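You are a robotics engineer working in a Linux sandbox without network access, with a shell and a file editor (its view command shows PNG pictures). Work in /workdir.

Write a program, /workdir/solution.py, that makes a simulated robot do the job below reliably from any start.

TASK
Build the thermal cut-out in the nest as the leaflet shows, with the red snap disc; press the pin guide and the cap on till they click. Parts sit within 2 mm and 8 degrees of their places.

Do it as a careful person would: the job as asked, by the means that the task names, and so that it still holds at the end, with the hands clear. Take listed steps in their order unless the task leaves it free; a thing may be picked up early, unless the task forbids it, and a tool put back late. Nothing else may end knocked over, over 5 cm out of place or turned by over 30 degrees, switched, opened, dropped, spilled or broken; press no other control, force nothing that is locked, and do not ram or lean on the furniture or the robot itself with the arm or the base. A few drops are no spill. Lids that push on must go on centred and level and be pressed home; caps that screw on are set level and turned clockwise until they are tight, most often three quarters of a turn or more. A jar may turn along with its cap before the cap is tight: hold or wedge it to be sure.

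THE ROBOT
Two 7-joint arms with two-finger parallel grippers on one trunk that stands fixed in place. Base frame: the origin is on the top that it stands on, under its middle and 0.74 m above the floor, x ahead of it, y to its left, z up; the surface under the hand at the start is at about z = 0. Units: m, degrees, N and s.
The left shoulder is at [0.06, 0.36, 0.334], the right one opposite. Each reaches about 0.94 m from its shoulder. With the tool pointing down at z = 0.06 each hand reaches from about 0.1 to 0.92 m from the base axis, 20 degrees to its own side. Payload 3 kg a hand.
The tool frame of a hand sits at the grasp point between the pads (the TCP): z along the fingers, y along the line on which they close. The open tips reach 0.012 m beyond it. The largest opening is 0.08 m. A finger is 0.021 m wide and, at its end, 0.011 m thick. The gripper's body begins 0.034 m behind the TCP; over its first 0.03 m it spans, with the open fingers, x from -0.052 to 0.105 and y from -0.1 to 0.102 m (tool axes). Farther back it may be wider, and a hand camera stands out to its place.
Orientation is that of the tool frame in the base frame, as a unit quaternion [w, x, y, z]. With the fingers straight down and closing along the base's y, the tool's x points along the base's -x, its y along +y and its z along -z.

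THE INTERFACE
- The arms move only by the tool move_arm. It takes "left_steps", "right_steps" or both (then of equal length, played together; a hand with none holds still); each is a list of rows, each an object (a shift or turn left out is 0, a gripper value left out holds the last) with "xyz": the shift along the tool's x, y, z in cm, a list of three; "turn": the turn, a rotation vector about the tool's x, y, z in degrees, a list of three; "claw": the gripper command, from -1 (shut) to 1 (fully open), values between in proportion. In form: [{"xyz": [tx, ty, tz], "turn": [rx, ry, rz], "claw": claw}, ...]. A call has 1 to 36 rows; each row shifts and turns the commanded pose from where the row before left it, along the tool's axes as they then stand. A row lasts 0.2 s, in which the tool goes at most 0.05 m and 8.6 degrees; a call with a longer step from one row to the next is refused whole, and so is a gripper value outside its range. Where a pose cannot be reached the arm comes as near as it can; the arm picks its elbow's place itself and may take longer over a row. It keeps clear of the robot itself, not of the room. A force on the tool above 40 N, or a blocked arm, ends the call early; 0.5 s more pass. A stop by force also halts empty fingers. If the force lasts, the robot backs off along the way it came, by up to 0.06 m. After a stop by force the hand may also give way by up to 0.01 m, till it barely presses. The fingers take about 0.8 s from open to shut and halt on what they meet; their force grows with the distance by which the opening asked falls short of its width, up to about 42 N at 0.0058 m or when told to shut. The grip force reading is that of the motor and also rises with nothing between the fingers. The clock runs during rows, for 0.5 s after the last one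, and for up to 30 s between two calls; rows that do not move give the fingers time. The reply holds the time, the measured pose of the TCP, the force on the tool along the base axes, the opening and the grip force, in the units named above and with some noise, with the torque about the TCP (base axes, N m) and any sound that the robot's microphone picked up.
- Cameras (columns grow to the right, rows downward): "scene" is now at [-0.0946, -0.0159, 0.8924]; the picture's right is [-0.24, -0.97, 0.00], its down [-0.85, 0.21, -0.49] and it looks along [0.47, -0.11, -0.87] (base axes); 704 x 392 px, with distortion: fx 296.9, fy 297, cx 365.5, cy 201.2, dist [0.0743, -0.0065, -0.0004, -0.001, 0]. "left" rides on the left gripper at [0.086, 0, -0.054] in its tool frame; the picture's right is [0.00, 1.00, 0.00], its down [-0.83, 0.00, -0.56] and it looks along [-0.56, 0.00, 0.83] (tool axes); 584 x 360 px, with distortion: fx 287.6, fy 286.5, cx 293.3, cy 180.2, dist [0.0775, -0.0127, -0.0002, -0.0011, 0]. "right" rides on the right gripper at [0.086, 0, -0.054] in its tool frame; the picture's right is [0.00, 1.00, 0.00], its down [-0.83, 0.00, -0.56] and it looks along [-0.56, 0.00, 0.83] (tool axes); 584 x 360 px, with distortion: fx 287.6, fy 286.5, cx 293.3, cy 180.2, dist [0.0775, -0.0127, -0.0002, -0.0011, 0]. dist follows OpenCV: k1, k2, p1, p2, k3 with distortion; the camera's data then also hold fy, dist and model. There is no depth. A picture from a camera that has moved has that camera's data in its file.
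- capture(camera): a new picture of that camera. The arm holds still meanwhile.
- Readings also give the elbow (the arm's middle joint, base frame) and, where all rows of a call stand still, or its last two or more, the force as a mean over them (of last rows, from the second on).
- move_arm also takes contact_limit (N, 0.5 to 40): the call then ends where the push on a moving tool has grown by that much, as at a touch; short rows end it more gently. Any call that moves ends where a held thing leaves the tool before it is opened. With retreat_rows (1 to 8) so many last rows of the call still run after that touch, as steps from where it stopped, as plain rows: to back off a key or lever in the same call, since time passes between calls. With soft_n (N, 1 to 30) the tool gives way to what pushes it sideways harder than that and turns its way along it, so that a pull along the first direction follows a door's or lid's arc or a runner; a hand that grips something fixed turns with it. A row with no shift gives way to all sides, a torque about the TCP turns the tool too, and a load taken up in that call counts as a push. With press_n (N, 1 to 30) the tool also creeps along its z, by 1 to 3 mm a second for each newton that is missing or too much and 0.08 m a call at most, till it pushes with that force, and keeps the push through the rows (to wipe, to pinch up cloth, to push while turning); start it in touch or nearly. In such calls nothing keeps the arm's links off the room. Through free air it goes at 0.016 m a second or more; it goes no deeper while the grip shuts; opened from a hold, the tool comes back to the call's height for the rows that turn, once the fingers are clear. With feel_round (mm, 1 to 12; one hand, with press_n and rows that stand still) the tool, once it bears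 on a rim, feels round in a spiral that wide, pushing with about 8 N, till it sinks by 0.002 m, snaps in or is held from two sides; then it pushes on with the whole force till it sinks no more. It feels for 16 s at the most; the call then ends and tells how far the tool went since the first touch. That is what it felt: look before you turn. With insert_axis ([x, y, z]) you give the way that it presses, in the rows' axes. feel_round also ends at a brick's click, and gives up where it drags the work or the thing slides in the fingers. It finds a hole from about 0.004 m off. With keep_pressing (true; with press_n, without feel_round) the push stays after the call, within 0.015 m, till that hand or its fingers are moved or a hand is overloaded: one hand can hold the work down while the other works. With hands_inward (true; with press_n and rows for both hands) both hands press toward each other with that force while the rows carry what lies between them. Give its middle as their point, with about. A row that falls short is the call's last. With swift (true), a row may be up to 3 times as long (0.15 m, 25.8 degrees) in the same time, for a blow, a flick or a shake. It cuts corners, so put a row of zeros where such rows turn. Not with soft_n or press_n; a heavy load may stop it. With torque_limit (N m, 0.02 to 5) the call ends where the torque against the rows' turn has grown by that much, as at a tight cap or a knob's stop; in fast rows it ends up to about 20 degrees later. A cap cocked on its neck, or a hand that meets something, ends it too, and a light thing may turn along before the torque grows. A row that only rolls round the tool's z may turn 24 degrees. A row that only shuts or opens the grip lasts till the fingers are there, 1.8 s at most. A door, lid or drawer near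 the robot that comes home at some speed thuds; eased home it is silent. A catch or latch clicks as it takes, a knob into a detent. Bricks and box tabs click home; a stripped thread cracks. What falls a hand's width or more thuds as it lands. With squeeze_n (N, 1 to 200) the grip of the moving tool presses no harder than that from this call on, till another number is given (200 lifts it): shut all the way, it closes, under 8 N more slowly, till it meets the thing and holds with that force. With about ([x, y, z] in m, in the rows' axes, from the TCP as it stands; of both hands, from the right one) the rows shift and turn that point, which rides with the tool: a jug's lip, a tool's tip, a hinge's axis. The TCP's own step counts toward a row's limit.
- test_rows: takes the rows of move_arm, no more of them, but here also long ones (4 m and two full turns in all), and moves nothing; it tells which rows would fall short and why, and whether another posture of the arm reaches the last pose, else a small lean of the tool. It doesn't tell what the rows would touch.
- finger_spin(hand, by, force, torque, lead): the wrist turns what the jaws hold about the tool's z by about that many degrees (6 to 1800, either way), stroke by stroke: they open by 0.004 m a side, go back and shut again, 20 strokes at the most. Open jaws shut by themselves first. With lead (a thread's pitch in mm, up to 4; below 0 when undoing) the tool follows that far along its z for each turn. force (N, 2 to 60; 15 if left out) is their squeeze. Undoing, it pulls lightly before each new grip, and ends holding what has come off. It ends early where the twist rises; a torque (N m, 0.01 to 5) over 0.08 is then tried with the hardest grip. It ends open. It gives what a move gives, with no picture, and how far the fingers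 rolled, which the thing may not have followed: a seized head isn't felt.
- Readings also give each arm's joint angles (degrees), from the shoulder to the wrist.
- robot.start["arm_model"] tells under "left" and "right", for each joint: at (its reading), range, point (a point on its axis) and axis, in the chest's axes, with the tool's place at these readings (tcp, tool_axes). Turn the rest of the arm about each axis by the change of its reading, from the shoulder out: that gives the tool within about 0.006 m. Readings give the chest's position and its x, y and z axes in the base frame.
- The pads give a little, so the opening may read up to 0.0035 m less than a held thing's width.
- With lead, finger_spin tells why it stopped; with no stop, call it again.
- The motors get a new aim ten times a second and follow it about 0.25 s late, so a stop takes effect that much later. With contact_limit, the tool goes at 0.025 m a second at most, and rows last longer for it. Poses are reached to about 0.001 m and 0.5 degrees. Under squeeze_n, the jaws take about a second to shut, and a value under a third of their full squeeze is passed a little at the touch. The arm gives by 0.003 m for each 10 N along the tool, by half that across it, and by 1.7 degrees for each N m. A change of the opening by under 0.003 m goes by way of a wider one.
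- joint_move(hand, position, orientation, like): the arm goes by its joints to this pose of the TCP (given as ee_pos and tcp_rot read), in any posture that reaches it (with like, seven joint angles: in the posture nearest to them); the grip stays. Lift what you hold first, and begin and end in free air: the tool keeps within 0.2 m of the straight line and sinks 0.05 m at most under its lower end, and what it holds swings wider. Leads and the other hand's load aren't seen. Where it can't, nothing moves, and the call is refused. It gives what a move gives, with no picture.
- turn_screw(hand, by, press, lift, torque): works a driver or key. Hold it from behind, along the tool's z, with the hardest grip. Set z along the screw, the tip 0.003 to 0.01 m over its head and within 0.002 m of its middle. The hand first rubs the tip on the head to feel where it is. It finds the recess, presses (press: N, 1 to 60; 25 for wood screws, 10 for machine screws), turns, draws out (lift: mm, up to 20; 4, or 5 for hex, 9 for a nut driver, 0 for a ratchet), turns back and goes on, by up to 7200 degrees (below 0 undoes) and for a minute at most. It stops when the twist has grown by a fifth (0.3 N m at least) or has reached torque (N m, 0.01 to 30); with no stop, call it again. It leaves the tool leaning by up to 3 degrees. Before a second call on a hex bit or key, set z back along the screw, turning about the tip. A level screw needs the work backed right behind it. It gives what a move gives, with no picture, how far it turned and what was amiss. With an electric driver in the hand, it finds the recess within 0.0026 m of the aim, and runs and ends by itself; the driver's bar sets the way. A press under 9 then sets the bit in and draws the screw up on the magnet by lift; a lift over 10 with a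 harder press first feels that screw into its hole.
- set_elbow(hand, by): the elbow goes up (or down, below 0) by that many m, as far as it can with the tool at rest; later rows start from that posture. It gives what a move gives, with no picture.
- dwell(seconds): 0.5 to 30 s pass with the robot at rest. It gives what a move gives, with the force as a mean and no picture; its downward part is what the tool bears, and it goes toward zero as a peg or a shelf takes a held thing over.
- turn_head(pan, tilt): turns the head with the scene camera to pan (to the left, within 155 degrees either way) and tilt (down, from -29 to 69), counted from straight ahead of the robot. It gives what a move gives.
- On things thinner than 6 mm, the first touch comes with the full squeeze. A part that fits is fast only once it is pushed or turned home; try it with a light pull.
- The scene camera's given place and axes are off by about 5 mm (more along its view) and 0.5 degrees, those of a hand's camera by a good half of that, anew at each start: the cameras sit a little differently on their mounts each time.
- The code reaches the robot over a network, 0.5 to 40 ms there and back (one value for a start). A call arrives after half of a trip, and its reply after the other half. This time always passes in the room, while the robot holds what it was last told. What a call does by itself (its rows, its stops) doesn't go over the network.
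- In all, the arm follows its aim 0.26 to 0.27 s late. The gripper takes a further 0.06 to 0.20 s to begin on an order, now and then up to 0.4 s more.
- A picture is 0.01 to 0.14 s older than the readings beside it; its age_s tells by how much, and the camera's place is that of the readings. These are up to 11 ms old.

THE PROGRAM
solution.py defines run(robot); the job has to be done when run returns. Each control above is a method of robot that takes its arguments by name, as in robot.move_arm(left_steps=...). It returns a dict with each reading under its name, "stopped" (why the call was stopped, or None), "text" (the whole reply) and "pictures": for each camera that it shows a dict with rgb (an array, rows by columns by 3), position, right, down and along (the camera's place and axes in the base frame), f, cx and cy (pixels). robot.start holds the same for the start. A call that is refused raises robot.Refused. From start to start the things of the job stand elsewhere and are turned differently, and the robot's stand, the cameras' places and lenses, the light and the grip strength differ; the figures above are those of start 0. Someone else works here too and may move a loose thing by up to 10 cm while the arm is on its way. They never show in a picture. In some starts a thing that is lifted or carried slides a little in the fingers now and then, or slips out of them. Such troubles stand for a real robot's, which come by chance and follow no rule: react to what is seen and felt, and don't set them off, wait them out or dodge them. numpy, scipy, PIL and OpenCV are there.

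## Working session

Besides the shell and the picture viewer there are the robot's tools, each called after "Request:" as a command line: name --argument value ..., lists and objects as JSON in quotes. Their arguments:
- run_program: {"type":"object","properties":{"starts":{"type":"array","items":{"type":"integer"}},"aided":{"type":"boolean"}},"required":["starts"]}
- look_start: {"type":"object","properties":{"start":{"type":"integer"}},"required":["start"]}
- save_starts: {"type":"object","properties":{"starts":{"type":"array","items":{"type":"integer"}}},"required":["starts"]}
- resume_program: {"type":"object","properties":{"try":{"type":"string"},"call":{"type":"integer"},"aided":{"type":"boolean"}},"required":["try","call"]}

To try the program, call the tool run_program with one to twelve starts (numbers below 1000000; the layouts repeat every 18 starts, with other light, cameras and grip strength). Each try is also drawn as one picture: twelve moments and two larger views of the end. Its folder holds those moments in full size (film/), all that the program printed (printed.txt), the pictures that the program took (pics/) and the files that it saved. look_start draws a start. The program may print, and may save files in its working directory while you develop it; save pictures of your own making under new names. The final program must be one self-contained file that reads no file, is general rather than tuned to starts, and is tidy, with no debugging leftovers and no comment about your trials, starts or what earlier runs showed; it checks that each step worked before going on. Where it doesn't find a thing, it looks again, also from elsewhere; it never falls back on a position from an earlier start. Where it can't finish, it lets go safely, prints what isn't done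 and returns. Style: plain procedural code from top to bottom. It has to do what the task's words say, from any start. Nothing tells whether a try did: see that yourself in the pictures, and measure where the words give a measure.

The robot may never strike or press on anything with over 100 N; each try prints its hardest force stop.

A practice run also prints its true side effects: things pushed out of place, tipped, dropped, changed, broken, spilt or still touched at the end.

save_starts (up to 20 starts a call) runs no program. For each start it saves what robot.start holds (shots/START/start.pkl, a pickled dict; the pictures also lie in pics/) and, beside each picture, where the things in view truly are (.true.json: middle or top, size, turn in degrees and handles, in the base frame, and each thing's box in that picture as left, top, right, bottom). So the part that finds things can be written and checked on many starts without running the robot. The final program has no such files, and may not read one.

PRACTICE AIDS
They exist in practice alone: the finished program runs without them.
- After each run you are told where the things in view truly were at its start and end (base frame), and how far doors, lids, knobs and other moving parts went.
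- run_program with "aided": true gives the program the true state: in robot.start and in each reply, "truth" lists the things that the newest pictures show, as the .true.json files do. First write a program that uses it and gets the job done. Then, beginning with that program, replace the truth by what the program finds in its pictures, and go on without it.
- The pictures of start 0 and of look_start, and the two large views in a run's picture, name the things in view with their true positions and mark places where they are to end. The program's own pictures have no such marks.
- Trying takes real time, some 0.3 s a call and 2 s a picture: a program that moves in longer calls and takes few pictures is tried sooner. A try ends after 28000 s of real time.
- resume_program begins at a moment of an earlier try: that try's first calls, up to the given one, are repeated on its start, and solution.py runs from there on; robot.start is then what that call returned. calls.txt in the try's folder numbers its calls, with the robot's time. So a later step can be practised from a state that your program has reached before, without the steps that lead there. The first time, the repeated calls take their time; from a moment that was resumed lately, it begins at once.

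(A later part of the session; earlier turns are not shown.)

```bash
cd /workdir && cat dev/p0_head.py dev/p5_task.py
```

```text
"""Assemble the thermal cut-out in its nest.

Order: ceramic body, two terminal blocks, contact bridge, pin guide, red snap disc, sensing cap.
Lengths are in mm and angles in degrees; a pose is a 4 x 4 matrix in the robot's base frame.
"""
import itertools

import cv2
import numpy as np
from scipy.spatial.transform import Rotation


# ---------------------------------------------------------------- geometry

def frame(position=(0, 0, 0), yaw=0.0):
    """A level pose."""
    return motion([*position, 0, 0, yaw])


def motion(step):
    """The pose given by a shift and a rotation vector."""
    pose = np.eye(4)
    pose[:3, :3] = Rotation.from_rotvec(step[3:6], degrees=True).as_matrix()
    pose[:3, 3] = step[:3]
    return pose


def difference(start, end):
    """Shift and rotation vector from one pose to another, in the axes of the first."""
    step = invert(start) @ end
    return np.r_[step[:3, 3], Rotation.from_matrix(step[:3, :3]).as_rotvec(degrees=True)]


def invert(pose):
    return np.linalg.inv(pose)


def apply(pose, points):
    return np.asarray(points, float) @ pose[:3, :3].T + pose[:3, 3]


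def shifted(pose, shift):
    """The pose moved along the base axes."""
    return frame(shift) @ pose


def yaw_of(pose):
    return np.degrees(np.arctan2(-pose[0, 1], pose[1, 1]))


def heading_of(pose):
    """The yaw of a pose that may be tipped, taken from the more level of its x and y axes."""
    return yaw_of(pose) if abs(pose[2, 1]) <= abs(pose[2, 0]) else yaw_of(pose @ frame(yaw=90)) - 90


def wrap(angle, period=360.0):
    return (angle + period / 2) % period - period / 2


def apart(pose, other):
    """Distance between two poses across the table."""
    return np.linalg.norm(pose[:2, 3] - other[:2, 3])


# ---------------------------------------------------------------- shapes of the parts

def box(x0, x1, y0, y1, z0, z1, solid=True):
    return solid, 'box', (min(x0, x1), max(x0, x1), min(y0, y1), max(y0, y1), z0, z1)


def cylinder(x, y, radius, z0, z1, solid=True):
    return solid, 'cylinder', (x, y, radius, z0, z1)


def half_body(s):
    return [box(-22.9, 22.9, s * 13.1, s * 19.9, 6, 18), box(-6.8, 6.8, s * 5.9, s * 12.6, 6, 15.7),
            box(17.1, 22.9, s * 4.7, s * 13.1, 6, 18), box(-17.1, -22.9, s * 4.7, s * 13.1, 6, 18),
            cylinder(s * 18.5, s * 16.1, 1.9, 18, 20.5)]


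SHAPES = {
    'nest': [box(-55, 55, -40, 40, 0, 21), box(-34.8, 34.8, -20.8, 20.8, 16, 21, False)],
    'body': [box(-33.9, 33.9, -19.9, 19.9, 0, 6)] + half_body(1) + half_body(-1),
    'terminal': [box(2.1, 11.9, -5.9, 5.9, 0, 12), box(-5.1, 2.1, -3.9, 3.9, 0, 6),
                 box(-11.9, -5.1, -5.9, 5.9, 0, 6), cylinder(7, 0, 3.4, 12, 14)],
    'bridge': [box(-15.9, 15.9, -4.9, 4.9, 0, 2.9), cylinder(0, 0, 3.9, 2.9, 12.8)],
    'guide': [box(-22.9, 22.9, -19.9, 19.9, 0, 8), cylinder(0, 0, 18.3, 8, 12.5),
              cylinder(0, 0, 15.5, 8, 12.5, False), cylinder(0, 0, 4.9, 0, 8, False),
              cylinder(18.5, 16.2, 2.6, 0, 8, False), cylinder(-18.5, -16.2, 2.6, 0, 8, False)],
    'disc': [cylinder(0, 0, 15, 0, 8), cylinder(0, 0, 10.4, 7, 8, False)],
    'cap': [cylinder(0, 0, 20.4, 0, 11.7)],
}
SHAPES['spare disc'] = SHAPES['disc']

# The turn after which a part looks the same again; 0 for a round one.
PERIOD = {'nest': 180, 'body': 180, 'terminal': 360, 'bridge': 180, 'guide': 180,
          'disc': 0, 'cap': 0, 'spare disc': 0}


def inside(shape, points):
    x, y, z = points[..., 0], points[..., 1], points[..., 2]
    result = np.zeros(x.shape, bool)
    for solid, form, d in shape:
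        hit = (z > d[-2]) & (z < d[-1])
        if form == 'box':
            hit &= (x > d[0]) & (x < d[1]) & (y > d[2]) & (y < d[3])
        else:
            hit &= (x - d[0]) ** 2 + (y - d[1]) ** 2 < d[2] ** 2
        result = result | hit if solid else result & ~hit
    return result


def creases(shape):
    """Points about 1 mm apart on the sharp edges of a shape, with the edges' directions."""
    axes, rows = np.eye(3), []
    for _, form, d in shape:
        if form == 'cylinder':
            angle = np.linspace(0, 2 * np.pi, 2 * int(3.2 * d[2]), endpoint=False)
            out = np.c_[np.cos(angle), np.sin(angle), 0 * angle]
            for z in d[3:]:
                rows.append(np.c_[out * d[2] + [d[0], d[1], z], np.cross(axes[2], out), out, 0 * out + axes[2]])
            continue
        limits = np.reshape(d, (3, 2))
        for a, b, c in ((0, 1, 2), (1, 2, 0), (2, 0, 1)):
            count = int(limits[a, 1] - limits[a, 0] - 1)
            for i, j in ((0, 0), (0, 1), (1, 0), (1, 1)):
                points = np.zeros((max(count, 0), 3))
                points[:, a] = limits[a].mean() + np.arange(len(points)) - (count - 1) / 2
                points[:, b], points[:, c] = limits[b, i], limits[c, j]
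                rows.append(np.c_[points, np.tile(axes[[a, b, c]].ravel(), (len(points), 1))])
    rows = np.vstack(rows)
    filled = sum(inside(shape, rows[:, :3] + i * rows[:, 6:9] + j * rows[:, 9:]).astype(int)
                 for i in (-0.15, 0.15) for j in (-0.15, 0.15))
    return rows[filled % 2 == 1, :6]


EDGES = {kind: creases(shape) for kind, shape in SHAPES.items()}



# ---------------------------------------------------------------- planning a grip

ORDER = ['body', 'terminal', 'terminal', 'bridge', 'guide', 'disc', 'cap']
FLAT_SIDED = ('body', 'terminal', 'guide')
SNAPS_ON = ('guide', 'cap')
SPARE_OPENING = 8

# For each part: the fingertips' place on it, and the turns and widths at which it can be gripped.
GRIPS = {
    'body': ((0, 0, 8), [(0, 40), (180, 40), (90, 46), (270, 46)]),
    'terminal': ((12.8, 0, 2), [(0, 12), (180, 12)]),
    'bridge': ((0, 0, 7), [(turn, 8) for turn in range(0, 360, 15)]),
    'guide': ((0, 0, 3.5), [(0, 40), (180, 40), (90, 46), (270, 46)]),
    'disc': ((0, 0, 5), [(turn, 30) for turn in range(0, 360, 15)]),
    'cap': ((0, 0, 3), [(turn, 41) for turn in range(0, 360, 15)]),
}

# Leans of the hand for getting at a part that is hemmed in, and how far short of its middle the fingertips stay.
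SIDE_GRIPS = [(0, 0), (0, 12), (-12, 0), (20, 0), (-22, 0), (35, 0), (45, 0), (-22, 5), (-30, 0), (-30, 3), (-30, 6)]

# For each part: the part that carries it, its seat on that one, and three heights over the seat: where it meets
# its guides, where it may be let go, and where the hand aims. The cap is kept off its catch till it is pressed.
SEATS = {
    'body': ('nest', (0, 0, 16), 5, 1.5, -2), 'terminal': ('body', (21.5, 0, 6), 12, 1.5, -2),
    'bridge': ('body', (0, 0, 12), 6, 1.5, -2), 'guide': ('body', (0, 0, 18), 5, 3.0, -2),
    'disc': ('guide', (0, 0, 8), 4.5, 1.5, -2), 'cap': ('guide', (0, 0, 8), 8.5, 5.2, 2.6),
}


def height_of(kind):
    return EDGES[kind][:, 2].max()


def lies_flat(pose):
    """Whether a part in this pose stands upright on the table."""
    return pose[2, 2] > np.cos(np.radians(9)) and pose[2, 3] < 3


def carrier_of(kind):
    return next(thing for thing in world['built'] if thing['kind'] == SEATS[kind][0])


def free_seats(kind):
    """The poses, on the part that carries it, which a part may take."""
    seats = [frame(yaw=turn) @ frame(SEATS[kind][1]) for turn in range(0, 360, 180 if PERIOD[kind] else 30)]
    taken = [thing['pose'] for thing in world['built'] if thing['kind'] == kind]
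    return [seat for seat in seats if all(apart(carrier_of(kind)['pose'] @ seat, pose) > 10 for pose in taken)]


def strain(hand, tool):
    """A cost that grows as a pose nears the limits of the arm's reach or of its wrist, or one that has failed."""
    x, y = tool[:2, 3] - ARM_FEET[hand]
    radius, roll = np.hypot(x, y), abs(wrist_yaw(hand, tool) - np.degrees(np.arctan2(y, x)) + 45 * SIDE[hand])
    failures = sum(other == hand and np.abs(difference(pose, tool)).max() < 10 for other, pose in world['failed'])
    return max(360 - radius, 0) / 30 + max(radius - 600, 0) / 60 + roll / 150 + max(roll - 140, 0) / 5 + failures


def room_to_grip(tool, width, points):
    return min(clearance(tool, finger_boxes(width + extra), points) for extra in (0, SPARE_OPENING))


def grip_options(thing, pose):
    """Ways to take a loose part from this pose straight to a seat, the best first."""
    kind, points, options = thing['kind'], obstacles(thing), []
    tips, turns = GRIPS[kind]
    for turn, width in turns:
        grip = pointing_down(np.add(tips, (0, 0, TIP)), turn)
        room = room_to_grip(pose @ grip, width, points)
        for seat in free_seats(kind) if room > 1.5 else []:
            placed = carrier_of(kind)['pose'] @ seat @ grip
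            for hand in HANDS if clearance(placed, finger_boxes(width + 5), points) > 0.4 else []:
                cost = 12 / room + strain(hand, pose @ grip) + strain(hand, placed) + (turn % 180 > 0) * bool(PERIOD[kind])
                options.append({'hand': hand, 'grip': grip, 'down': grip, 'width': width, 'seat': seat, 'cost': cost})
    return sorted(options, key=lambda option: option['cost'])


def standing_grip(kind, grip):
    """The tool's pose, over a place on the table, in which it stands a part up that it holds with this grip, and
    the tilt that the part keeps because the hand can lean no further. None if the part would not right itself."""
    axis = np.cross(grip[:3, 2], (0, 0, -1))
    for tilt in (0, 10, 20, 30):
        back = motion([0, 0, 0, *(tilt * axis / (np.linalg.norm(axis) + 1e-9))])
        low = min(apply(back, EDGES[kind][:, :3])[:, 2].min(), lowest_point(finger_boxes(20), back @ grip) - 0.5)
        tool = shifted(back @ grip, (0, 0, -low))
        if lowest_point(HAND_BOXES, tool) > 4:
            return tool, tilt
    return None


def grasp_across(cloud, level, lean, short):
    """Tool pose and width for a grip on a cloud of points, with the fingertips at the height of a level frame and
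    closing along its y axis. None if the pads would not reach down to the widest part of what is between them."""
    x, y, z = apply(invert(level), cloud).T
    between, gripped = (np.abs(x + short) < 11) & (z > -1), (np.abs(x + short) < 11) & (z > 2.5)
    if not gripped.any() or np.ptp(y[gripped]) < 0.8 * np.ptp(y[between]):
        return None
    tips = (-short, (y[z > -1].min() + y[z > -1].max()) / 2, 10 * abs(np.sin(np.radians(lean))))
    return level @ pointing_down(tips, 0, lean) @ frame((0, 0, -TIP)), np.ptp(y[z > -1])


def side_grips(thing):
    """Ways to get hold of a loose part just to move it, leaning or askew if need be; the best first."""
    kind, pose, points, options = thing['kind'], thing['pose'], obstacles(thing), []
    cloud = apply(pose, EDGES[kind][:, :3])
    middle, bottom = (cloud.min(0) + cloud.max(0))[:2] / 2, cloud[:, 2].min()
    for turn, (lean, short) in itertools.product(range(0, 360, 15), SIDE_GRIPS):
        for lift in np.arange(1.5, 30, 3) if short < 10 or kind in FLAT_SIDED else []:
            grasp = grasp_across(cloud, frame((*middle, bottom + lift), heading_of(pose) + turn), lean, short)
            standing = grasp and standing_grip(kind, invert(pose) @ grasp[0])
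            room = room_to_grip(*grasp, points) if standing and grasp[1] < 70 else 0
            if room > 1.5:
                (tool, width), (down, tilt) = grasp, standing
                askew = 2 * (turn % 90 > 0 and kind in FLAT_SIDED) + 6 * abs(pose[:3, 2] @ tool[:3, 1])
                cost = 12 / room + abs(lean) / 15 + short / 5 + askew + width / 40 + lift / 6 + tilt / 10
                options += [{'hand': hand, 'grip': invert(pose) @ tool, 'down': down, 'width': width,
                             'cost': cost + strain(hand, tool)} for hand in HANDS]
            if room > 4:
                break
    return sorted(options, key=lambda option: option['cost'])


def free_places(thing):
    """Poses on the open table from which a part can be taken to its seat, each with the cost of that."""
    points, nest = obstacles(thing)[:, :2], world['built'][0]['pose']
    spots = [np.array([x, nest[1, 3] + y]) for x in range(160, 381, 20) for y in range(-220, 221, 20)]
    spots.sort(key=lambda spot: np.linalg.norm(spot - thing['pose'][:2, 3]) / 30 + max(abs(spot[1]) - 150, 0) / 4
               + max(240 - spot[0], 0) / 8 - min(np.linalg.norm(points - spot, axis=1).min(), 60))
    chosen = []
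    for spot in spots[:60]:
        if len(chosen) < 4 and all(np.linalg.norm(spot - other) > 70 for other in chosen):
            chosen.append(spot)
    places = [frame((*spot, 0), heading_of(thing['pose']) + turn) for spot in chosen
              for turn in ((0, 50, -50, 100, -100) if PERIOD[thing['kind']] else (0,))]
    return [(place, options[0]['cost']) for place in places if (options := grip_options(thing, place))]


def places_for(hand, grip, places, points):
    """Those of the free places where a hand with this grip has room to put the part, the best first."""
    ranked = sorted(places, key=lambda entry: entry[1] + strain(hand, entry[0] @ grip))
    return [place for place, _ in ranked if clearance(place @ grip, finger_boxes(60), points) > 6]


def reachable(thing, options, count):
    """Of each hand's best options those that its arm can get to, with the route there."""
    for hand in dict.fromkeys(option['hand'] for option in options):
        make_room_for(hand)
        for option in [option for option in options if option['hand'] == hand][:count]:
            there = find_route(hand, thing['pose'] @ option['grip'], thing)
            if there:
                yield option, there


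def plan_grip(thing):
    """The best way to take a loose part to a seat that an arm can really follow; None if there is none."""
    for option, there in reachable(thing, grip_options(thing, thing['pose']), 16):
        if find_route(option['hand'], carrier_of(thing['kind'])['pose'] @ option['seat'] @ option['grip'], thing, there):
            note('plan', thing['kind'], option['hand'], pp(there[-1]), 'cost', option['cost'])
            return option
    return None


def plan_move_aside(thing):
    """A way to take a part from where it is hemmed in to the open table; None if there is none."""
    places = free_places(thing)
    for option, there in reachable(thing, side_grips(thing), 30):
        for place in places_for(option['hand'], option['down'], places, obstacles(thing))[:4]:
            if find_route(option['hand'], place @ option['down'], thing, there):
                note('plan aside', thing['kind'], option['hand'], pp(there[-1]), 'to', pp(place), 'cost', option['cost'])
                return dict(option, place=place)
    return None


# ---------------------------------------------------------------- picking a part up

def blockers(things):
    return [(SHAPES[thing['kind']], thing['pose']) for thing in things]


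def without(things, thing):
    return [other for other in things if other is not thing]


def nearest_turn(kind, pose, former):
    """Of the poses in which a part looks the same, the one turned most like the former."""
    turn = wrap(yaw_of(pose) - yaw_of(former))
    return pose @ frame(yaw=(wrap(turn, PERIOD[kind]) if PERIOD[kind] else 0) - turn)
< truncated lines 327-383 >
...   Gives their height over the grip, or None if the grip has to be planned anew."""
    hand, kind, grip, planned = option['hand'], thing['kind'], option['grip'], thing['pose']
    set_fingers(hand, option['width'] + SPARE_OPENING)
    if lies_flat(planned) and not look_for(hand, thing, yaw_of(planned @ grip)):
        return None
    change, tool = difference(planned, thing['pose']), thing['pose'] @ grip
    if np.linalg.norm(change[:2]) > 6 or abs(change[5]) > 8:
        return None
    height = apply(planned, EDGES[kind][:, :3])[:, 2].max() + 7 - lowest_point(finger_boxes(0), tool)
    if not (travel(hand, shifted(tool, (0, 0, height + 20)), thing)
            and move(hand, [shifted(tool, (0, 0, height))], 5.0, contact_limit=4)):
        return None
    if lies_flat(planned):
        pose, score = locate(look(hand, blockers(world['built'])), kind, thing['pose'], 3, 5)
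        note('hover', kind, pp(pose), difference(thing['pose'], pose), score)
        if score < 0.35:
            return None
        thing['pose'] = pose
    settle(hand, shifted(thing['pose'] @ grip, (0, 0, height)), 0.6)
    return height


def pick_up(thing, option):
    """Grips a loose part; tells whether the hand holds it."""
    height = hover(thing, option)
    if height is None:
        return False
    hand, kind, pose = option['hand'], thing['kind'], thing['pose']
    if move(hand, [shifted(world['aim'][hand], (0, 0, -height))], 3.0, contact_limit=3):
        settle(hand, pose @ option['grip'], 0.45)
        set_fingers(hand, 0)
        note('gripped', kind, 'opening', opening(hand), difference(pose @ option['grip'], tool_pose(hand)))
        if -4 < opening(hand) - option['width'] < 2 or 'place' in option and opening(hand) > 3:
            world['loose'] = without(world['loose'], thing)
            world['holding'] = dict(option, kind=kind, origin=pose, held=pose_in_hand(kind, tool_pose(hand), pose))
            if not lies_flat(pose):
                raise_by(hand, 45, 10.0)
            return True
        set_fingers(hand, option['width'] + SPARE_OPENING)
    note('not gripped', kind, difference(pose @ option['grip'], tool_pose(hand)))
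    raise_by(hand, height + 10)
    if not lies_flat(pose):
        mislay(hand, thing)
    return False


# ---------------------------------------------------------------- putting a part down

def still_held():
    """Whether anything is left between the fingers of the hand that carries a part.
    If it is gone, spots along its way are noted for the search."""
    holding = world['holding']
    if holding and opening(holding['hand']) < 3:
        note('LOST', holding['kind'], pp(holding['origin']), pp(tool_pose(holding['hand'])))
        start, end = holding['origin'][:2, 3], tool_pose(holding['hand'])[:2, 3]
        count = int(np.linalg.norm(end - start) / 120) + 1
        world['mislaid'][holding['kind']] = holding['hand'], np.linspace(start, end, 2 * count + 1)[1::2]
        world['holding'] = None
    return world['holding'] is not None


def release():
    holding, world['holding'] = world['holding'], None
    set_fingers(holding['hand'], holding['width'] + 6)
    raise_by(holding['hand'], 30, 10.0)


def set_down(place):
    """Puts the held part on the table at this place; tells whether the hand is empty then."""
    kind, hand, grip = (world['holding'][key] for key in ('kind', 'hand', 'down'))
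    if travel(hand, shifted(place @ grip, (0, 0, 14))) and still_held():
        move(hand, [shifted(place @ grip, (0, 0, -3))], 1.0, contact_limit=2.5)
        note('set down', kind, difference(place @ grip, tool_pose(hand)))
        release()
        world['loose'].insert(0, {'kind': kind, 'pose': place})
    return not still_held()


def put_back():
    """Sets the held part down where it came from, or else on the open table."""
    holding = world['holding']
    origin = [holding['origin']] if lies_flat(holding['origin']) else []
    if any(set_down(place) for place in origin):
        return
    park(holding['hand'])
    places = free_places({'kind': holding['kind'], 'pose': holding['origin']})
    places = origin + places_for(holding['hand'], holding['down'], places, obstacles())
    if still_held() and not any(set_down(place) for place in places):
        raise Unfinished(f'the {holding["kind"]} cannot be put down')


# ---------------------------------------------------------------- putting a part in

def check_grip():
    """A picture of the held part if it still sits in the fingers as it was gripped, else None.
    The bridge may turn about its pin; that is allowed for."""
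    holding = world['holding']
    kind, view = holding['kind'], look(holding['hand'], blockers(world['built']))
    pose = view['tool'] @ holding['held']
    if kind == 'bridge':
        pose = pose @ frame(yaw=yaw_of(invert(pose) @ locate(view, kind, pose, 1, 18)[0]))
        note('   turned', difference(view['tool'] @ holding['held'], pose)[5])
        holding['held'] = invert(view['tool']) @ pose
    sags = np.arange(-2, 12.1, 0.5)
    scores = [edge_score(view, kind, shifted(pose, (0, 0, -sag))) for sag in sags]
    note('held', kind, 'opening', opening(holding['hand']), 'sag', sags[np.argmax(scores)], max(scores))
    note_truth(kind, pose)
    return view if still_held() and sags[np.argmax(scores)] < 2 and max(scores) > 0.28 else None


def lower_into(seat):
    """Lowers the held part onto its seat; tells whether it got there.
    Where the part lands on a rim, it is lifted and tried at the next likeliest spot."""
    holding = world['holding']
    hand, (depth, enough, aim) = holding['hand'], SEATS[holding['kind']][2:]
    line = np.linspace(-2.4, 2.4, 25)
    offsets = np.stack(np.meshgrid(line, line, indexing='ij'), -1)
    chance = (1 + np.square(offsets / (0.75, 0.65)).sum(-1)) ** -3.0
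    for _ in range(12):
        nominal = seat @ invert(holding['held'])
        offset = offsets.reshape(-1, 2)[cv2.GaussianBlur(chance, (0, 0), 2).argmax()]
        settle(hand, shifted(nominal @ frame((*offset, 0)), (0, 0, depth + 2.5)))
        height = depth + 2.5
        for limit in (3, 4, 5, 5):
            move(hand, [at_height(world['aim'][hand], nominal[2, 3] + aim)], 1.0, contact_limit=limit)
            miss = difference(nominal, tool_pose(hand))
            sunk, height = height + miss[2], -miss[2]
            note('lowered', offset, miss, world['reply'][hand + '_wrist_force'])
            if not still_held():
                return False
            if height < max(aim, 0) + 0.6 or sunk < 0.3 or height > depth - 0.5:
                break
        if height < enough:
            return True
        chance *= 1 - 0.9 * np.exp(-(np.square(offsets - miss[:2]).sum(-1) / 0.6 ** 2) ** 2)
        move(hand, [at_height(world['aim'][hand], nominal[2, 3] + max(depth, height) + 3)], 4.0)
        if check_grip() is None:
            break
    return False


def press_home(hand, kind, home):
    """Presses on a part with both fingertips in one steady stroke; tells whether it has clicked and lies at the
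    height of its seat."""
    set_fingers(hand, 22)
    if not move(hand, [shifted(home, (0, 0, 7))], 3.0, contact_limit=3):
        return False
    settle(hand, shifted(home, (0, 0, 7)), 0.6)
    for force in (16, 24):
        ask('move_arm', **{hand + '_steps': [{}] * 12}, press_n=force)
        world['aim'][hand] = tool_pose(hand)
        height = tool_pose(hand)[2, 3] - home[2, 3]
        note('pressed', force, difference(home, tool_pose(hand)), world['reply'][hand + '_wrist_force'], world['clicked'])
        if world['clicked'] and height < 0.8:
            break
    raise_by(hand, 20, 10.0)
    if world['clicked'] and height >= 0.8:
        raise Unfinished(f'the {kind} has clicked but stands {height:.1f} mm too high')
    return height < 0.8


def secure(hand, kind, seat):
    """Presses a part that lies in its seat home, if it is one that clicks on, and looks whether it sits right.
    Tells whether it does; from then on it counts as built in."""
    home = pointing_down(apply(seat, (0, 0, height_of(kind) + TIP)), yaw_of(world['aim'][hand]))
    pressed = kind in SNAPS_ON and travel(hand, shifted(home, (0, 0, 22))) and press_home(hand, kind, home)
    set_fingers(hand, 80)
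    for _ in range(3 if pressed or kind not in SNAPS_ON else 0):
        pose, score = locate(look(hand, blockers(world['built'])), kind, seat, 2, 6)
        miss = difference(seat, pose)
        note('placed', kind, pp(pose), miss, score)
        seen = np.linalg.norm(miss[:2]) < 2.2 and abs(miss[5]) < 8 and score > 0.35
        if seen or pressed:
            world['built'].append({'kind': kind, 'pose': pose if seen else seat})
            return True
        raise_by(hand, 30)
    mislay(hand, {'kind': kind, 'pose': seat})
    return False


def put_in():
    """Takes the held part to its seat and leaves it there; tells whether that could be done with this grip."""
    holding = world['holding']
    hand, kind, carrier = holding['hand'], holding['kind'], carrier_of(holding['kind'])
    above = shifted(carrier['pose'] @ holding['seat'] @ invert(holding['held']), (0, 0, SEATS[kind][2] + 5))
    if not (travel(hand, shifted(above, (0, 0, 9))) and still_held()
            and move(hand, [above], 3.0, contact_limit=3) and still_held()):
        return False
    view = check_grip()
    if view is None:
        return False
    view['blockers'] = blockers(without(world['built'], carrier)) + [(SHAPES[kind], view['tool'] @ holding['held'])]
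    pose, score = refine(view, carrier['kind'], carrier['pose'], (0.5, 0.5, 0, 0, 0, 0.5))
    note('carrier', difference(carrier['pose'], pose), score)
    seat = pose @ holding['seat']
    if not lower_into(seat):
        return False
    release()
    return secure(hand, kind, seat)


# ---------------------------------------------------------------- the job

def still_to_do():
    return ORDER[max(len(world['built']) - 1, 0):]


def search_mislaid(kind):
    """Looks from all sides at the spots where a part may have come to lie, and adds it to the loose ones.
    Tells whether it turned out to sit in its seat."""
    hand, spots = world['mislaid'][kind]
    things = world['built'] + world['loose']
    for spot in spots:
        views = look_round(hand, spot, CHANCE.uniform((-15, -25, 130), (15, 25, 160), (4, 3)))
        for view in views:
            view['blockers'] = blockers(things)
        pose, score = find_fallen(views, kind, spot, things) if len(views) > 1 else (None, 0)
        note('RECOVER', kind, spot, len(views), pose is not None and pp(pose), pose is not None and pose[2, :3], score)
        if score < 0.33:
            continue
        for seat in free_seats(kind):
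            miss = np.abs(difference(carrier_of(kind)['pose'] @ seat, pose))
            if (miss < (1.5, 1.5, 2.5 if kind in SNAPS_ON else 1.2, 3, 3, 8 if PERIOD[kind] else 16)).all():
                seat = carrier_of(kind)['pose'] @ seat
                above = pointing_down(apply(seat, (0, 0, 50)), yaw_of(world['aim'][hand]))
                return travel(hand, above) and secure(hand, kind, seat)
        level = frame((*pose[:2, 3], 0), yaw_of(pose))
        world['loose'].insert(0, {'kind': kind, 'pose': level if lies_flat(pose) else pose})
        world['clutter'] = world['clutter'][np.linalg.norm(world['clutter'] - pose[:2, 3], axis=1) > 50]
        break
    return False


def plan_next(kind):
    """A loose part of this kind and a way to grip it; None if there is none.
    A part that has fallen, or has twice escaped the fingers, is first moved to the open table."""
    for hand in HANDS:
        if twisted(hand):
            park(hand)
    things = [thing for thing in world['loose'] if thing['kind'] == kind]
    flat = [thing for thing in things if lies_flat(thing['pose'])]
    awkward = [thing for thing in things if not lies_flat(thing['pose']) or thing.get('failures', 0) > 1]
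    easy = [thing for thing in flat if thing.get('failures', 0) < 2]
    for planner, candidates in ((plan_move_aside, awkward), (plan_grip, flat), (plan_move_aside, easy)):
        for thing in candidates:
            option = planner(thing)
            if option:
                return thing, option
    note('no plan', kind, len(things))
    return None


def try_to_fit(thing, option):
    """Takes a loose part to its seat, or to the place where it is to wait; tells whether it is built in."""
    hand = option['hand']
    if not pick_up(thing, option):
        thing['failures'] = thing.get('failures', 0) + 1
        world['failed'].append((hand, thing['pose'] @ option['grip']))
    elif 'place' in option:
        set_down(option['place'])
    elif put_in():
        return True
    else:
        world['failed'].append((hand, carrier_of(thing['kind'])['pose'] @ option['seat'] @ option['grip']))
    if still_held():
        put_back()
    return False


def fit_part(kind):
    """Gets one part from the table into its seat. The table is surveyed anew where there is none to take."""
    world['clicked'], surveys = False, 0
    for _ in range(20):
        missing = still_to_do().count(kind) > sum(thing['kind'] == kind for thing in world['loose'])
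        if missing and kind in world['mislaid'] and search_mislaid(kind):
            return
        plan = plan_next(kind)
        if plan and try_to_fit(*plan):
            return
        if not plan:
            if surveys == 3:
                raise Unfinished(f'no {kind} was found within reach')
            world['loose'], surveys = survey(still_to_do() + ['spare disc']), surveys + 1
    raise Unfinished(f'the {kind} could not be fitted')


def let_go():
    """Lowers a part that is still held onto whatever lies below it and opens the fingers."""
    if still_held():
        hand = world['holding']['hand']
        move(hand, [at_height(world['aim'][hand], TIP)], 4.0, contact_limit=3)
        release()


def run(robot):
    world.update(robot=robot, reply=robot.start, table={}, loose=[], built=[], mistaken=[], mislaid={}, failed=[],
                 holding=None, leaflet=None, clutter=np.zeros((0, 2)))
    world['aim'] = {hand: tool_pose(hand) for hand in HANDS}
    world['mount'] = {hand: invert(tool_pose(hand)) @ camera_pose(robot.start['pictures'][hand]) for hand in HANDS}
    try:
        for hand in HANDS:
            move(hand, [at_height(world['aim'][hand], max(330, world['aim'][hand][2, 3]))])
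        world['built'] = survey(['nest'])
        if not world['built']:
            raise Unfinished('the nest was not found')
        for hand in HANDS:
            calibrate(hand, world['built'][0])
        for kind in ORDER:
            fit_part(kind)
        print('The cut-out is built.')
    except (Unfinished, robot.Refused) as trouble:
        note('UNFINISHED', trouble)
        let_go()
        print(f'Not done: {trouble}. Still to be fitted: {", ".join(still_to_do())}.')
    for hand in HANDS:
        park(hand)
    note('end')
```

```bash
cd /workdir && sed -n 180,252p dev/p5_task.py
```

```text
def without(things, thing):
    return [other for other in things if other is not thing]


def nearest_turn(kind, pose, former):
    """Of the poses in which a part looks the same, the one turned most like the former."""
    turn = wrap(yaw_of(pose) - yaw_of(former))
    return pose @ frame(yaw=(wrap(turn, PERIOD[kind]) if PERIOD[kind] else 0) - turn)


def mislay(hand, thing):
    """Forgets how a part lies and notes where to search for it."""
    world['loose'] = without(world['loose'], thing)
    world['mislaid'][thing['kind']] = hand, [thing['pose'][:2, 3]]


def update_loose(view, thing):
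    """Renews the places of a part and its neighbours from a picture; tells whether the part was seen."""
    missing = []
    for other in world['loose']:
        shown = in_picture(view, project(view, other['pose'][:3, 3]), 30)
        if other is thing or shown and lies_flat(other['pose']) and apart(other['pose'], thing['pose']) < 120:
            pose, score = locate(view, other['kind'], other['pose'], 6, 180 if other['kind'] == 'terminal' else 14)
            note('   seen', other['kind'], pp(pose), 'moved', apart(pose, other['pose']), 'score', score, credibility(view, other['kind'], pose, score))
            if credibility(view, other['kind'], pose, score) > 0.4:
                other['pose'] = pose
            else:
                missing.append(other)
    for other in list(missing):
        kind = other['kind']
        sightings = [{'kind': kind, 'pose': pose, 'credit': score}
                     for _, pose, score in find_parts(view, [kind], world['leaflet'], other['pose'], 130)]
        sightings = [sighting for sighting in sightings if sighting['credit'] > 0.4
                     and not any(overlap(sighting, known) for known in without(world['loose'], other))]
        for sighting in choose_things(sightings, [kind]):
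            note('   found again', kind, pp(sighting['pose']), sighting['credit'])
            other['pose'] = nearest_turn(kind, sighting['pose'], other['pose'])
            missing = without(missing, other)
    return all(other is not thing for other in missing)


def look_for(hand, thing, yaw):
    """Looks at a loose part from above, and from higher up if it is not there; tells whether it was seen."""
    for z, lean in ((130, 0), (290, 20)):
        spots = (apply(frame(thing['pose'][:3, 3], yaw), (-back, 0, z)) for back in (0, 50, 100))
        if any(travel(hand, pointing_down(spot, yaw, lean * share)) for spot, share in zip(spots, (1, 0.5, 0))):
            if update_loose(look(hand), thing):
                return True
    world['mistaken'].append((thing['kind'], thing['pose']))
    mislay(hand, thing)
    return False


def pose_in_hand(kind, tool, pose):
    """Where a part that stood at this pose sits in the tool's frame once the pads have centred and squared it."""
    held = invert(tool) @ pose
    if kind in FLAT_SIDED:
        held[:3, :3] = frame(yaw=-wrap(np.degrees(np.arctan2(held[1, 0], held[0, 0])), 90))[:3, :3] @ held[:3, :3]
    held[1, 3] = 0
    return held


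def hover(thing, option):
    """Brings the open fingers just over a loose part, whose place is checked on the way if it stands on the table.
    Gives their height over the grip, or None if the grip has to be planned anew."""
    hand, kind, grip, planned = option['hand'], thing['kind'], option['grip'], thing['pose']
    set_fingers(hand, option['width'] + SPARE_OPENING)
    if lies_flat(planned) and not look_for(hand, thing, yaw_of(planned @ grip)):
        return None
    change, tool = difference(planned, thing['pose']), thing['pose'] @ grip
    if np.linalg.norm(change[:2]) > 6 or abs(change[5]) > 8:
        return None
```

```bash
cd /workdir && cat dev/p3_robot.py dev/p4_calib.py dev/p4_routes.py
```

```text
# ---------------------------------------------------------------- moving the arms

HANDS = ('left', 'right')
SIDE = {'left': 1, 'right': -1}
DOWN = np.diag([-1.0, 1.0, -1.0, 1.0])
TIP = 12.1

# What is known during a run: the robot, its last reply, the hands' aims and cameras, and the things on the table.
world = {}


class Unfinished(Exception):
    """The job cannot go on; the argument says why."""


def ask(control, **arguments):
    reply = getattr(world['robot'], control)(**arguments)
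    if 'left_ee_pos' in reply:
        world['reply'] = reply
    if any(sound in str(reply.get('heard')) for sound in ('snap', 'click')):
        world['clicked'] = True
    note_reply(control, arguments, reply)
    return reply


def tool_pose(hand):
    w, x, y, z = world['reply'][hand + '_tcp_rot']
    pose = frame(1000 * np.array(world['reply'][hand + '_ee_pos']))
    pose[:3, :3] = Rotation.from_quat([x, y, z, w]).as_matrix()
    return pose


def opening(hand):
    return 1000 * world['reply'][hand + '_opening']


def pointing_down(position, yaw=0.0, lean=0.0):
    """A tool pose with the fingers down; a lean about the line on which they close lifts the camera's side."""
    return frame(position, yaw) @ motion([0, 0, 0, 0, lean, 0]) @ DOWN


def wrist_yaw(hand, pose):
    """The tool's yaw, counted in the turn that the wrist can make at this place."""
    x, y = pose[:2, 3] - ARM_FEET[hand]
    middle = np.degrees(np.arctan2(y, x)) - 45 * SIDE[hand]
    return middle + wrap(yaw_of(pose) - middle)


def path(hand, stations, step=45.0, turn=8.0):
    """Poses along straight lines through the stations, the first one included."""
    poses = stations[:1]
    for start, end in zip(stations, stations[1:]):
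        shift, spin = end[:3, 3] - start[:3, 3], wrist_yaw(hand, end) - wrist_yaw(hand, start)
        rest = difference(start, frame(yaw=-spin) @ end)[3:]
        count = int(np.ceil(max(np.linalg.norm(shift) / step, (abs(spin) + np.linalg.norm(rest)) / turn) - 1e-6))
        for share in np.arange(1, count + 1) / count:
            pose = frame(yaw=share * spin) @ start @ motion([0, 0, 0, *(share * rest)])
            pose[:3, 3] = start[:3, 3] + share * shift
            poses.append(pose)
    return poses


def rows_along(poses):
    steps = [difference(start, end) for start, end in zip(poses, poses[1:])]
    return [{'xyz': (step[:3] / 10).tolist(), 'turn': step[3:].tolist()} for step in steps]


def rehearse(hand, stations):
    """What the robot says of a way through these stations from where the hand is; nothing moves."""
    rows = rows_along(path(hand, [world['aim'][hand]] + stations, 400.0, 120.0))
    try:
        text = ask('test_rows', **{hand + '_steps': rows or [{}]})['text']
    except world['robot'].Refused:
        return 'too long, it would fall short'
    note_test(hand, text, stations[-1])
    return text


def move(hand, stations, step=45.0, **options):
    """Moves a hand through the stations; tells whether it got there without a stop."""
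    poses = path(hand, [world['aim'][hand]] + stations, step)
    for first in range(0, len(poses) - 1, 36):
        part = poses[first:first + 37]
        reply = ask('move_arm', **{hand + '_steps': rows_along(part)}, **options)
        miss = difference(tool_pose(hand), part[-1])
        if reply['stopped'] or np.linalg.norm(miss[:3]) > 6 or np.linalg.norm(miss[3:]) > 3:
            world['aim'][hand] = tool_pose(hand)
            return False
        world['aim'][hand] = part[-1]
    return True


def settle(hand, target, tolerance=0.35):
    """Brings the tool's measured pose onto a target close by. A hop frees the joints, which stick in tiny moves."""
    move(hand, [target], 10.0)
    for attempt in range(6):
        miss = difference(tool_pose(hand), target)
        if (np.abs(miss) <= tolerance * np.array([1, 1, 2, 1.5, 1.5, 1.5])).all():
            break
        world['aim'][hand] = target @ invert(motion((0.6 if attempt else 1.0) * miss))
        move(hand, [shifted(target, (0, 0, 3)), target], 10.0)
    note('   settled', attempt, difference(tool_pose(hand), target))


def raise_by(hand, height, step=20.0):
    return move(hand, [shifted(world['aim'][hand], (0, 0, height))], step)


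def set_fingers(hand, width, squeeze=200):
    ask('move_arm', **{hand + '_steps': [{'claw': float(np.clip(width / 40 - 1, -1, 1))}, {}, {}]}, squeeze_n=squeeze)


def finger_boxes(width):
    """The tapering fingers at this opening, as the low and high corners of boxes in the tool's frame."""
    boxes = [[(-10.5, width / 2, TIP - back), (10.5, width / 2 + 12.5 + 0.46 * back, TIP - front)]
             for front, back in itertools.pairwise((0, 4, 9, 14, 20, 30, 46))]
    return np.sort(np.vstack([boxes, np.multiply(boxes, (1, -1, 1))]), axis=1)


def look(hand, blockers=()):
    """A picture from a hand at rest."""
    ask('dwell', seconds=0.5)
    view = make_view(ask('capture', camera=hand)['pictures'][hand], tool_pose(hand) @ world['mount'][hand])
    view.update(hand=hand, tool=tool_pose(hand), fingers=finger_boxes(opening(hand)), blockers=list(blockers),
                table=world['table'].get(hand))
    note_view(view)
    return view


def fit_camera(views, nest):
    """Fits the error of a camera's mount and the nest's pose to pictures of the empty nest."""
    free = np.eye(6)[[0, 1, 5]]
    sigmas, total = np.array([3, 3, 4, 0.4, 0.4, 0.4, 30, 30, 30.0]), np.zeros(9)
    fits = [locate(view, 'nest', nest, 14, 4)[0] for view in views]
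    for reach in (3, 3, 3, 2, 2):
        matches = [match_edges(view, 'nest', pose, reach) for view, pose in zip(views, fits)]

        def residuals(step):
            mount, pose = motion((total + step)[:6]), nest @ motion((total + step)[6:] @ free)
            return np.concatenate([((project(view, apply(pose, points), view['given'] @ mount) - targets) * normals).sum(1)
                                   for view, (points, targets, normals, _, _) in zip(views, matches)])

        width = 0.25 * reach if total.any() else 5.0
        total = total + robust_step(residuals, np.concatenate([m[3] for m in matches]) / 3, sigmas, total, width)
        fits = [nest @ motion(total[6:] @ free)] * len(views)
        for view in views:
            view['camera'] = view['given'] @ motion(total[:6])
    return total[:6], fits[0], min(edge_score(view, 'nest', fits[0]) for view in views)


# ---------------------------------------------------------------- keeping clear of things

# The gripper's body, the box on its back, the camera and the wrist, as corners of boxes in the tool's frame.
HAND_BOXES = np.array([[(-28, -103, -110), (28, 103, -34)], [(-53, -20, -85), (-28, 20, -40)],
                       [(28, -20, -100), (106, 20, -56)], [(66, -20, -56), (92, 20, -40)],
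                       [(-55, -55, -260), (55, 55, -110)]], float)

# The room that the fingers and what they hold need on a journey.
LOAD_BOX = np.array([[(-36, -45, -34), (36, 45, 22)]], float)

# Points on the axes of the arms' feet and of the mast, with the distance that a hand keeps from them.
POSTS = [(np.array([(*foot, z) for foot in ARM_FEET.values() for z in range(0, 91, 15)]), 98),
         (np.array([(0, 0, z) for z in range(0, 400, 15)], float), 32)]


def obstacles(left_out=None):
    """Points on all that stands on the table."""
    clouds = [apply(thing['pose'], EDGES[thing['kind']][::2, :3])
              for thing in world['loose'] + world['built'] if thing is not left_out]
    if world['built']:
        clouds.append(apply(world['built'][0]['pose'], [(x, y, 4) for x in (-72, -63, 63, 72) for y in range(-12, 13, 4)]))
    if world['leaflet'] is not None:
        face = [(LEAFLET_LEAN * z - 7, y, z) for z in np.linspace(0, LEAFLET_HEIGHT, 34)
                for y in np.linspace(-LEAFLET_WIDTH / 2 - 16, LEAFLET_WIDTH / 2 + 16, 46)]
        clouds.append(apply(world['leaflet'], face))
    clouds += [np.c_[world['clutter'], np.full(len(world['clutter']), z)] for z in (5, 30, 55, 80)]
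    return np.vstack(clouds)


def distance_to(boxes, tool, points, reach):
    """How near any of the points comes to boxes that ride with the tool, or the reach if none comes nearer."""
    local, boxes = apply(invert(tool), points), np.array(boxes)
    local = local[((local > boxes.min((0, 1)) - reach) & (local < boxes.max((0, 1)) + reach)).all(1)]
    return np.linalg.norm(local - local.clip(boxes[:, :1], boxes[:, 1:]), axis=2).min(initial=reach)


def lowest_point(boxes, tool):
    return tool[2, 3] + (boxes * tool[2, :3]).min(1).sum(1).min()


def clearance(tool, fingers, points):
    """How near a hand with these fingers comes to any of the points; 0 if it meets the table or the robot."""
    if lowest_point(HAND_BOXES, tool) < 4 or any(distance_to(HAND_BOXES, tool, axis, radius) < radius for axis, radius in POSTS):
        return 0.0
    return min(distance_to(boxes, tool, points, 30.0) for boxes in (fingers, HAND_BOXES))


def at_height(pose, z):
    return shifted(pose, (0, 0, z - pose[2, 3]))


def routes(hand, start, end, left_out=None):
    """Lists of stations that lead up, across and down to the end with the hand clear of everything."""
    points = obstacles(left_out)
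    top = max([24.0] + [apply(thing['pose'], EDGES[thing['kind']][:, :3])[:, 2].max() for thing in world['built']])
    aside = np.array([np.clip(min(start[0, 3], end[0, 3]), 250, 300), (start[1, 3] + end[1, 3]) / 2])
    for height in (top + 34, 170, 330):
        up, over = (at_height(pose, max(height, pose[2, 3])) for pose in (start, end))
        ways = [[up, over]]
        for place in (aside, start[:2, 3], end[:2, 3]):
            via = [*place, max(up[2, 3], over[2, 3])]
            ways.append([up, shifted(up, via - up[:3, 3]), shifted(over, via - over[:3, 3]), over])
        for way in ways:
            if all(clearance(pose, LOAD_BOX, points) > 9 for pose in path(hand, way, 25.0, 12.0)):
                yield way + [end]


def find_route(hand, end, left_out=None, before=()):
    """The stations of a clear route that the arm can follow, beginning with those given; None if there is none."""
    for way in routes(hand, before[-1] if before else world['aim'][hand], end, left_out):
        verdict = rehearse(hand, [*before, *way])
        if 'fall short' not in verdict:
            return [*before, *way]
        if 'no clear posture' in verdict:
            break
    return None


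def travel(hand, end, left_out=None):
    """Takes a hand to a pose by a clear route; tells whether it got there."""
    way = find_route(hand, end, left_out)
    return way is not None and move(hand, way)


def twisted(hand):
    """Whether the arm has wandered far from its upright posture."""
    joints = world['reply'][hand + '_joint angles']
    return abs(joints[2]) > 60 or abs(joints[0]) > 115


def unfold(hand):
    """Frees an arm that finds no route: the hand rises, and leaves its shoulder where it is folded up close to it."""
    outward = world['aim'][hand][:2, 3] - ARM_FEET[hand]
    radius = np.linalg.norm(outward)
    shift = outward / radius * np.clip(370 - radius, 0, 100)
    note('unfold', hand, pp(world['aim'][hand]), shift)
    move(hand, [shifted(world['aim'][hand], (*shift, max(150 - world['aim'][hand][2, 3], 20)))], 5.0, contact_limit=10)
    raise_by(hand, max(360 - world['aim'][hand][2, 3], 0))


def park(hand):
    """Takes a hand up and out of the way, and sets its arm upright."""
    place = pointing_down((360, 420 * SIDE[hand], 360))
    if apart(world['aim'][hand], place) > 30 and not travel(hand, place):
        unfold(hand)
    if twisted(hand) or apart(world['aim'][hand], place) > 30:
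        note('joint move', hand, world['reply'][hand + '_joint angles'])
        try:
            ask('joint_move', hand=hand, position=(place[:3, 3] / 1000).tolist(), orientation=[0, 0, 1, 0],
                like=[-8, -45, 0, 157, 0, 68, -8])
        except world['robot'].Refused as refusal:
            print(f'The {hand} arm could not be parked: {refusal}')
        world['aim'][hand] = tool_pose(hand)
        note('   now', world['reply'][hand + '_joint angles'])


def make_room_for(hand):
    park(HANDS[1 - HANDS.index(hand)])


# ---------------------------------------------------------------- surveying the table

# Tool places, yaws and leans from which the left hand surveys the table; the right one takes their mirror images.
# The later rounds are for things that the first doesn't show.
SURVEY_ROUNDS = [[((395, 170, 295), 0, 25), ((231, 160, 287), 0, 34)],
                 [((490, 330, 310), 0, 34), ((400, 20, 300), 0, 34), ((260, 120, 295), -70, 10)],
                 [((300, 60, 300), -120, 5), ((350, 300, 300), -20, 34), ((470, 180, 305), 0, 30)]]


def survey_pictures(hand, spots):
    make_room_for(hand)
    set_fingers(hand, 0)
    views = []
    for (x, y, z), yaw, lean in spots:
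        if travel(hand, pointing_down((x, y * SIDE[hand], z), yaw * SIDE[hand], lean)):
            views.append(look(hand))
    if views and hand not in world['table']:
        world['table'][hand] = table_tint(views)
        for view in views:
            view['table'] = world['table'][hand]
    return views


def overlap(thing, other):
    """Whether the middle of one thing lies within the outline of another."""
    return any((np.abs(apply(invert(a['pose']), b['pose'][:3, 3])[:2]) < EDGES[a['kind']][:, :2].max(0) + 6).all()
               for a, b in ((thing, other), (other, thing)))


def choose_things(candidates, wanted):
    """The most credible candidates for the wanted kinds; those near the nest are preferred."""
    def merit(thing):
        far = world['built'] and apart(thing['pose'], world['built'][0]['pose']) > 340
        doubted = any(kind == thing['kind'] and apart(pose, thing['pose']) < 12 for kind, pose in world['mistaken'])
        return thing['credit'] * (0.6 if far else 1.0) * (0.6 if doubted else 1.0)

    chosen = []
    for thing in sorted(candidates, key=merit, reverse=True):
        count = sum(other['kind'] == thing['kind'] for other in chosen)
        if count < wanted.count(thing['kind']) and merit(thing) > 0.3:
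            if not any(overlap(thing, other) for other in chosen + world['built'][:1]):
                chosen.append(thing)
    return chosen


def survey(wanted):
    """Looks over the table, from more and more places, till it has found things of all the wanted kinds."""
    views, sightings = [], []
    for spots in SURVEY_ROUNDS:
        new = [view for hand in HANDS for view in survey_pictures(hand, spots)]
        views += new
        leaflet = find_leaflet(views)
        world['leaflet'] = world['leaflet'] if leaflet is None else leaflet
        sightings += [found for view in new for found in find_parts(view, set(wanted), world['leaflet'])]
        things = choose_things(merge_sightings(sightings, views, world['leaflet']), wanted)
        note('survey', [(t['kind'], pp(t['pose'])[[0, 1, 3]].round().tolist(), round(t['credit'], 2)) for t in things])
        if sum(thing['kind'] != 'spare disc' for thing in things) == len(wanted) - wanted.count('spare disc'):
            break
    if world['built']:
        world['clutter'] = find_clutter(views, world['leaflet'], things + world['built'])
    return things


def fit_camera(views, given, nest):
    """Fits a camera's pose on its hand and the nest's pose to pictures of the empty nest."""
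    free = np.eye(6)[[0, 1, 5]]
    sigmas, total = np.array([3, 3, 4, 0.4, 0.4, 0.4, 30, 30, 30.0]), np.zeros(9)
    fits = [locate(view, 'nest', nest, 16, 4)[0] for view in views]
    for reach in (3, 3, 3, 2, 2):
        matches = [match_edges(view, 'nest', pose, reach) for view, pose in zip(views, fits)]

        def residuals(step):
            mount, pose = given @ motion((total + step)[:6]), nest @ motion((total + step)[6:] @ free)
            return np.concatenate([((project(view, apply(pose, points), view['tool'] @ mount) - targets) * normals).sum(1)
                                   for view, (points, targets, normals, _, _) in zip(views, matches)])

        width = 0.25 * reach if total.any() else 5.0
        total = total + robust_step(residuals, np.concatenate([m[3] for m in matches]) / 3, sigmas, total, width)
        fits = [nest @ motion(total[6:] @ free)] * len(views)
        for view in views:
            view['camera'] = view['tool'] @ given @ motion(total[:6])
    return given @ motion(total[:6]), fits[0], min(edge_score(view, 'nest', fits[0]) for view in views)


def look_round(hand, spot, offsets):
    """Pictures of a spot on the table from four sides, with the tool at these offsets from it."""
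    make_room_for(hand)
    set_fingers(hand, 80)
    outward = spot - ARM_FEET[hand]
    middle = np.degrees(np.arctan2(outward[1], outward[0])) - 45 * SIDE[hand]
    views = []
    for turn, offset in zip((-120, -40, 40, 120), offsets):
        yaw = middle + turn * SIDE[hand]
        place = apply(frame((*spot, 0), yaw), offset)
        for extra in (0, 40, 80):
            if travel(hand, pointing_down(place + [*(extra * outward / np.linalg.norm(outward)), extra], yaw)):
                views.append(look(hand))
                break
    return views


def calibrate(hand, nest):
    """Looks at the nest from several sides to learn how the hand's camera really sits."""
    views = look_round(hand, nest['pose'][:2, 3], [(10, 30, 110), (-20, -60, 180), (10, 20, 80), (-30, 50, 140)])
    if len(views) < 2:
        raise Unfinished(f'the {hand} hand cannot look at the nest')
    world['mount'][hand], nest['pose'], score = fit_camera(views, world['mount'][hand], nest['pose'])
    note('calibrated', hand, len(views), difference(np.eye(4), world['mount'][hand]), pp(nest['pose']), score)
    if score < 0.3:
        raise Unfinished(f'the {hand} camera does not show the nest clearly')
```

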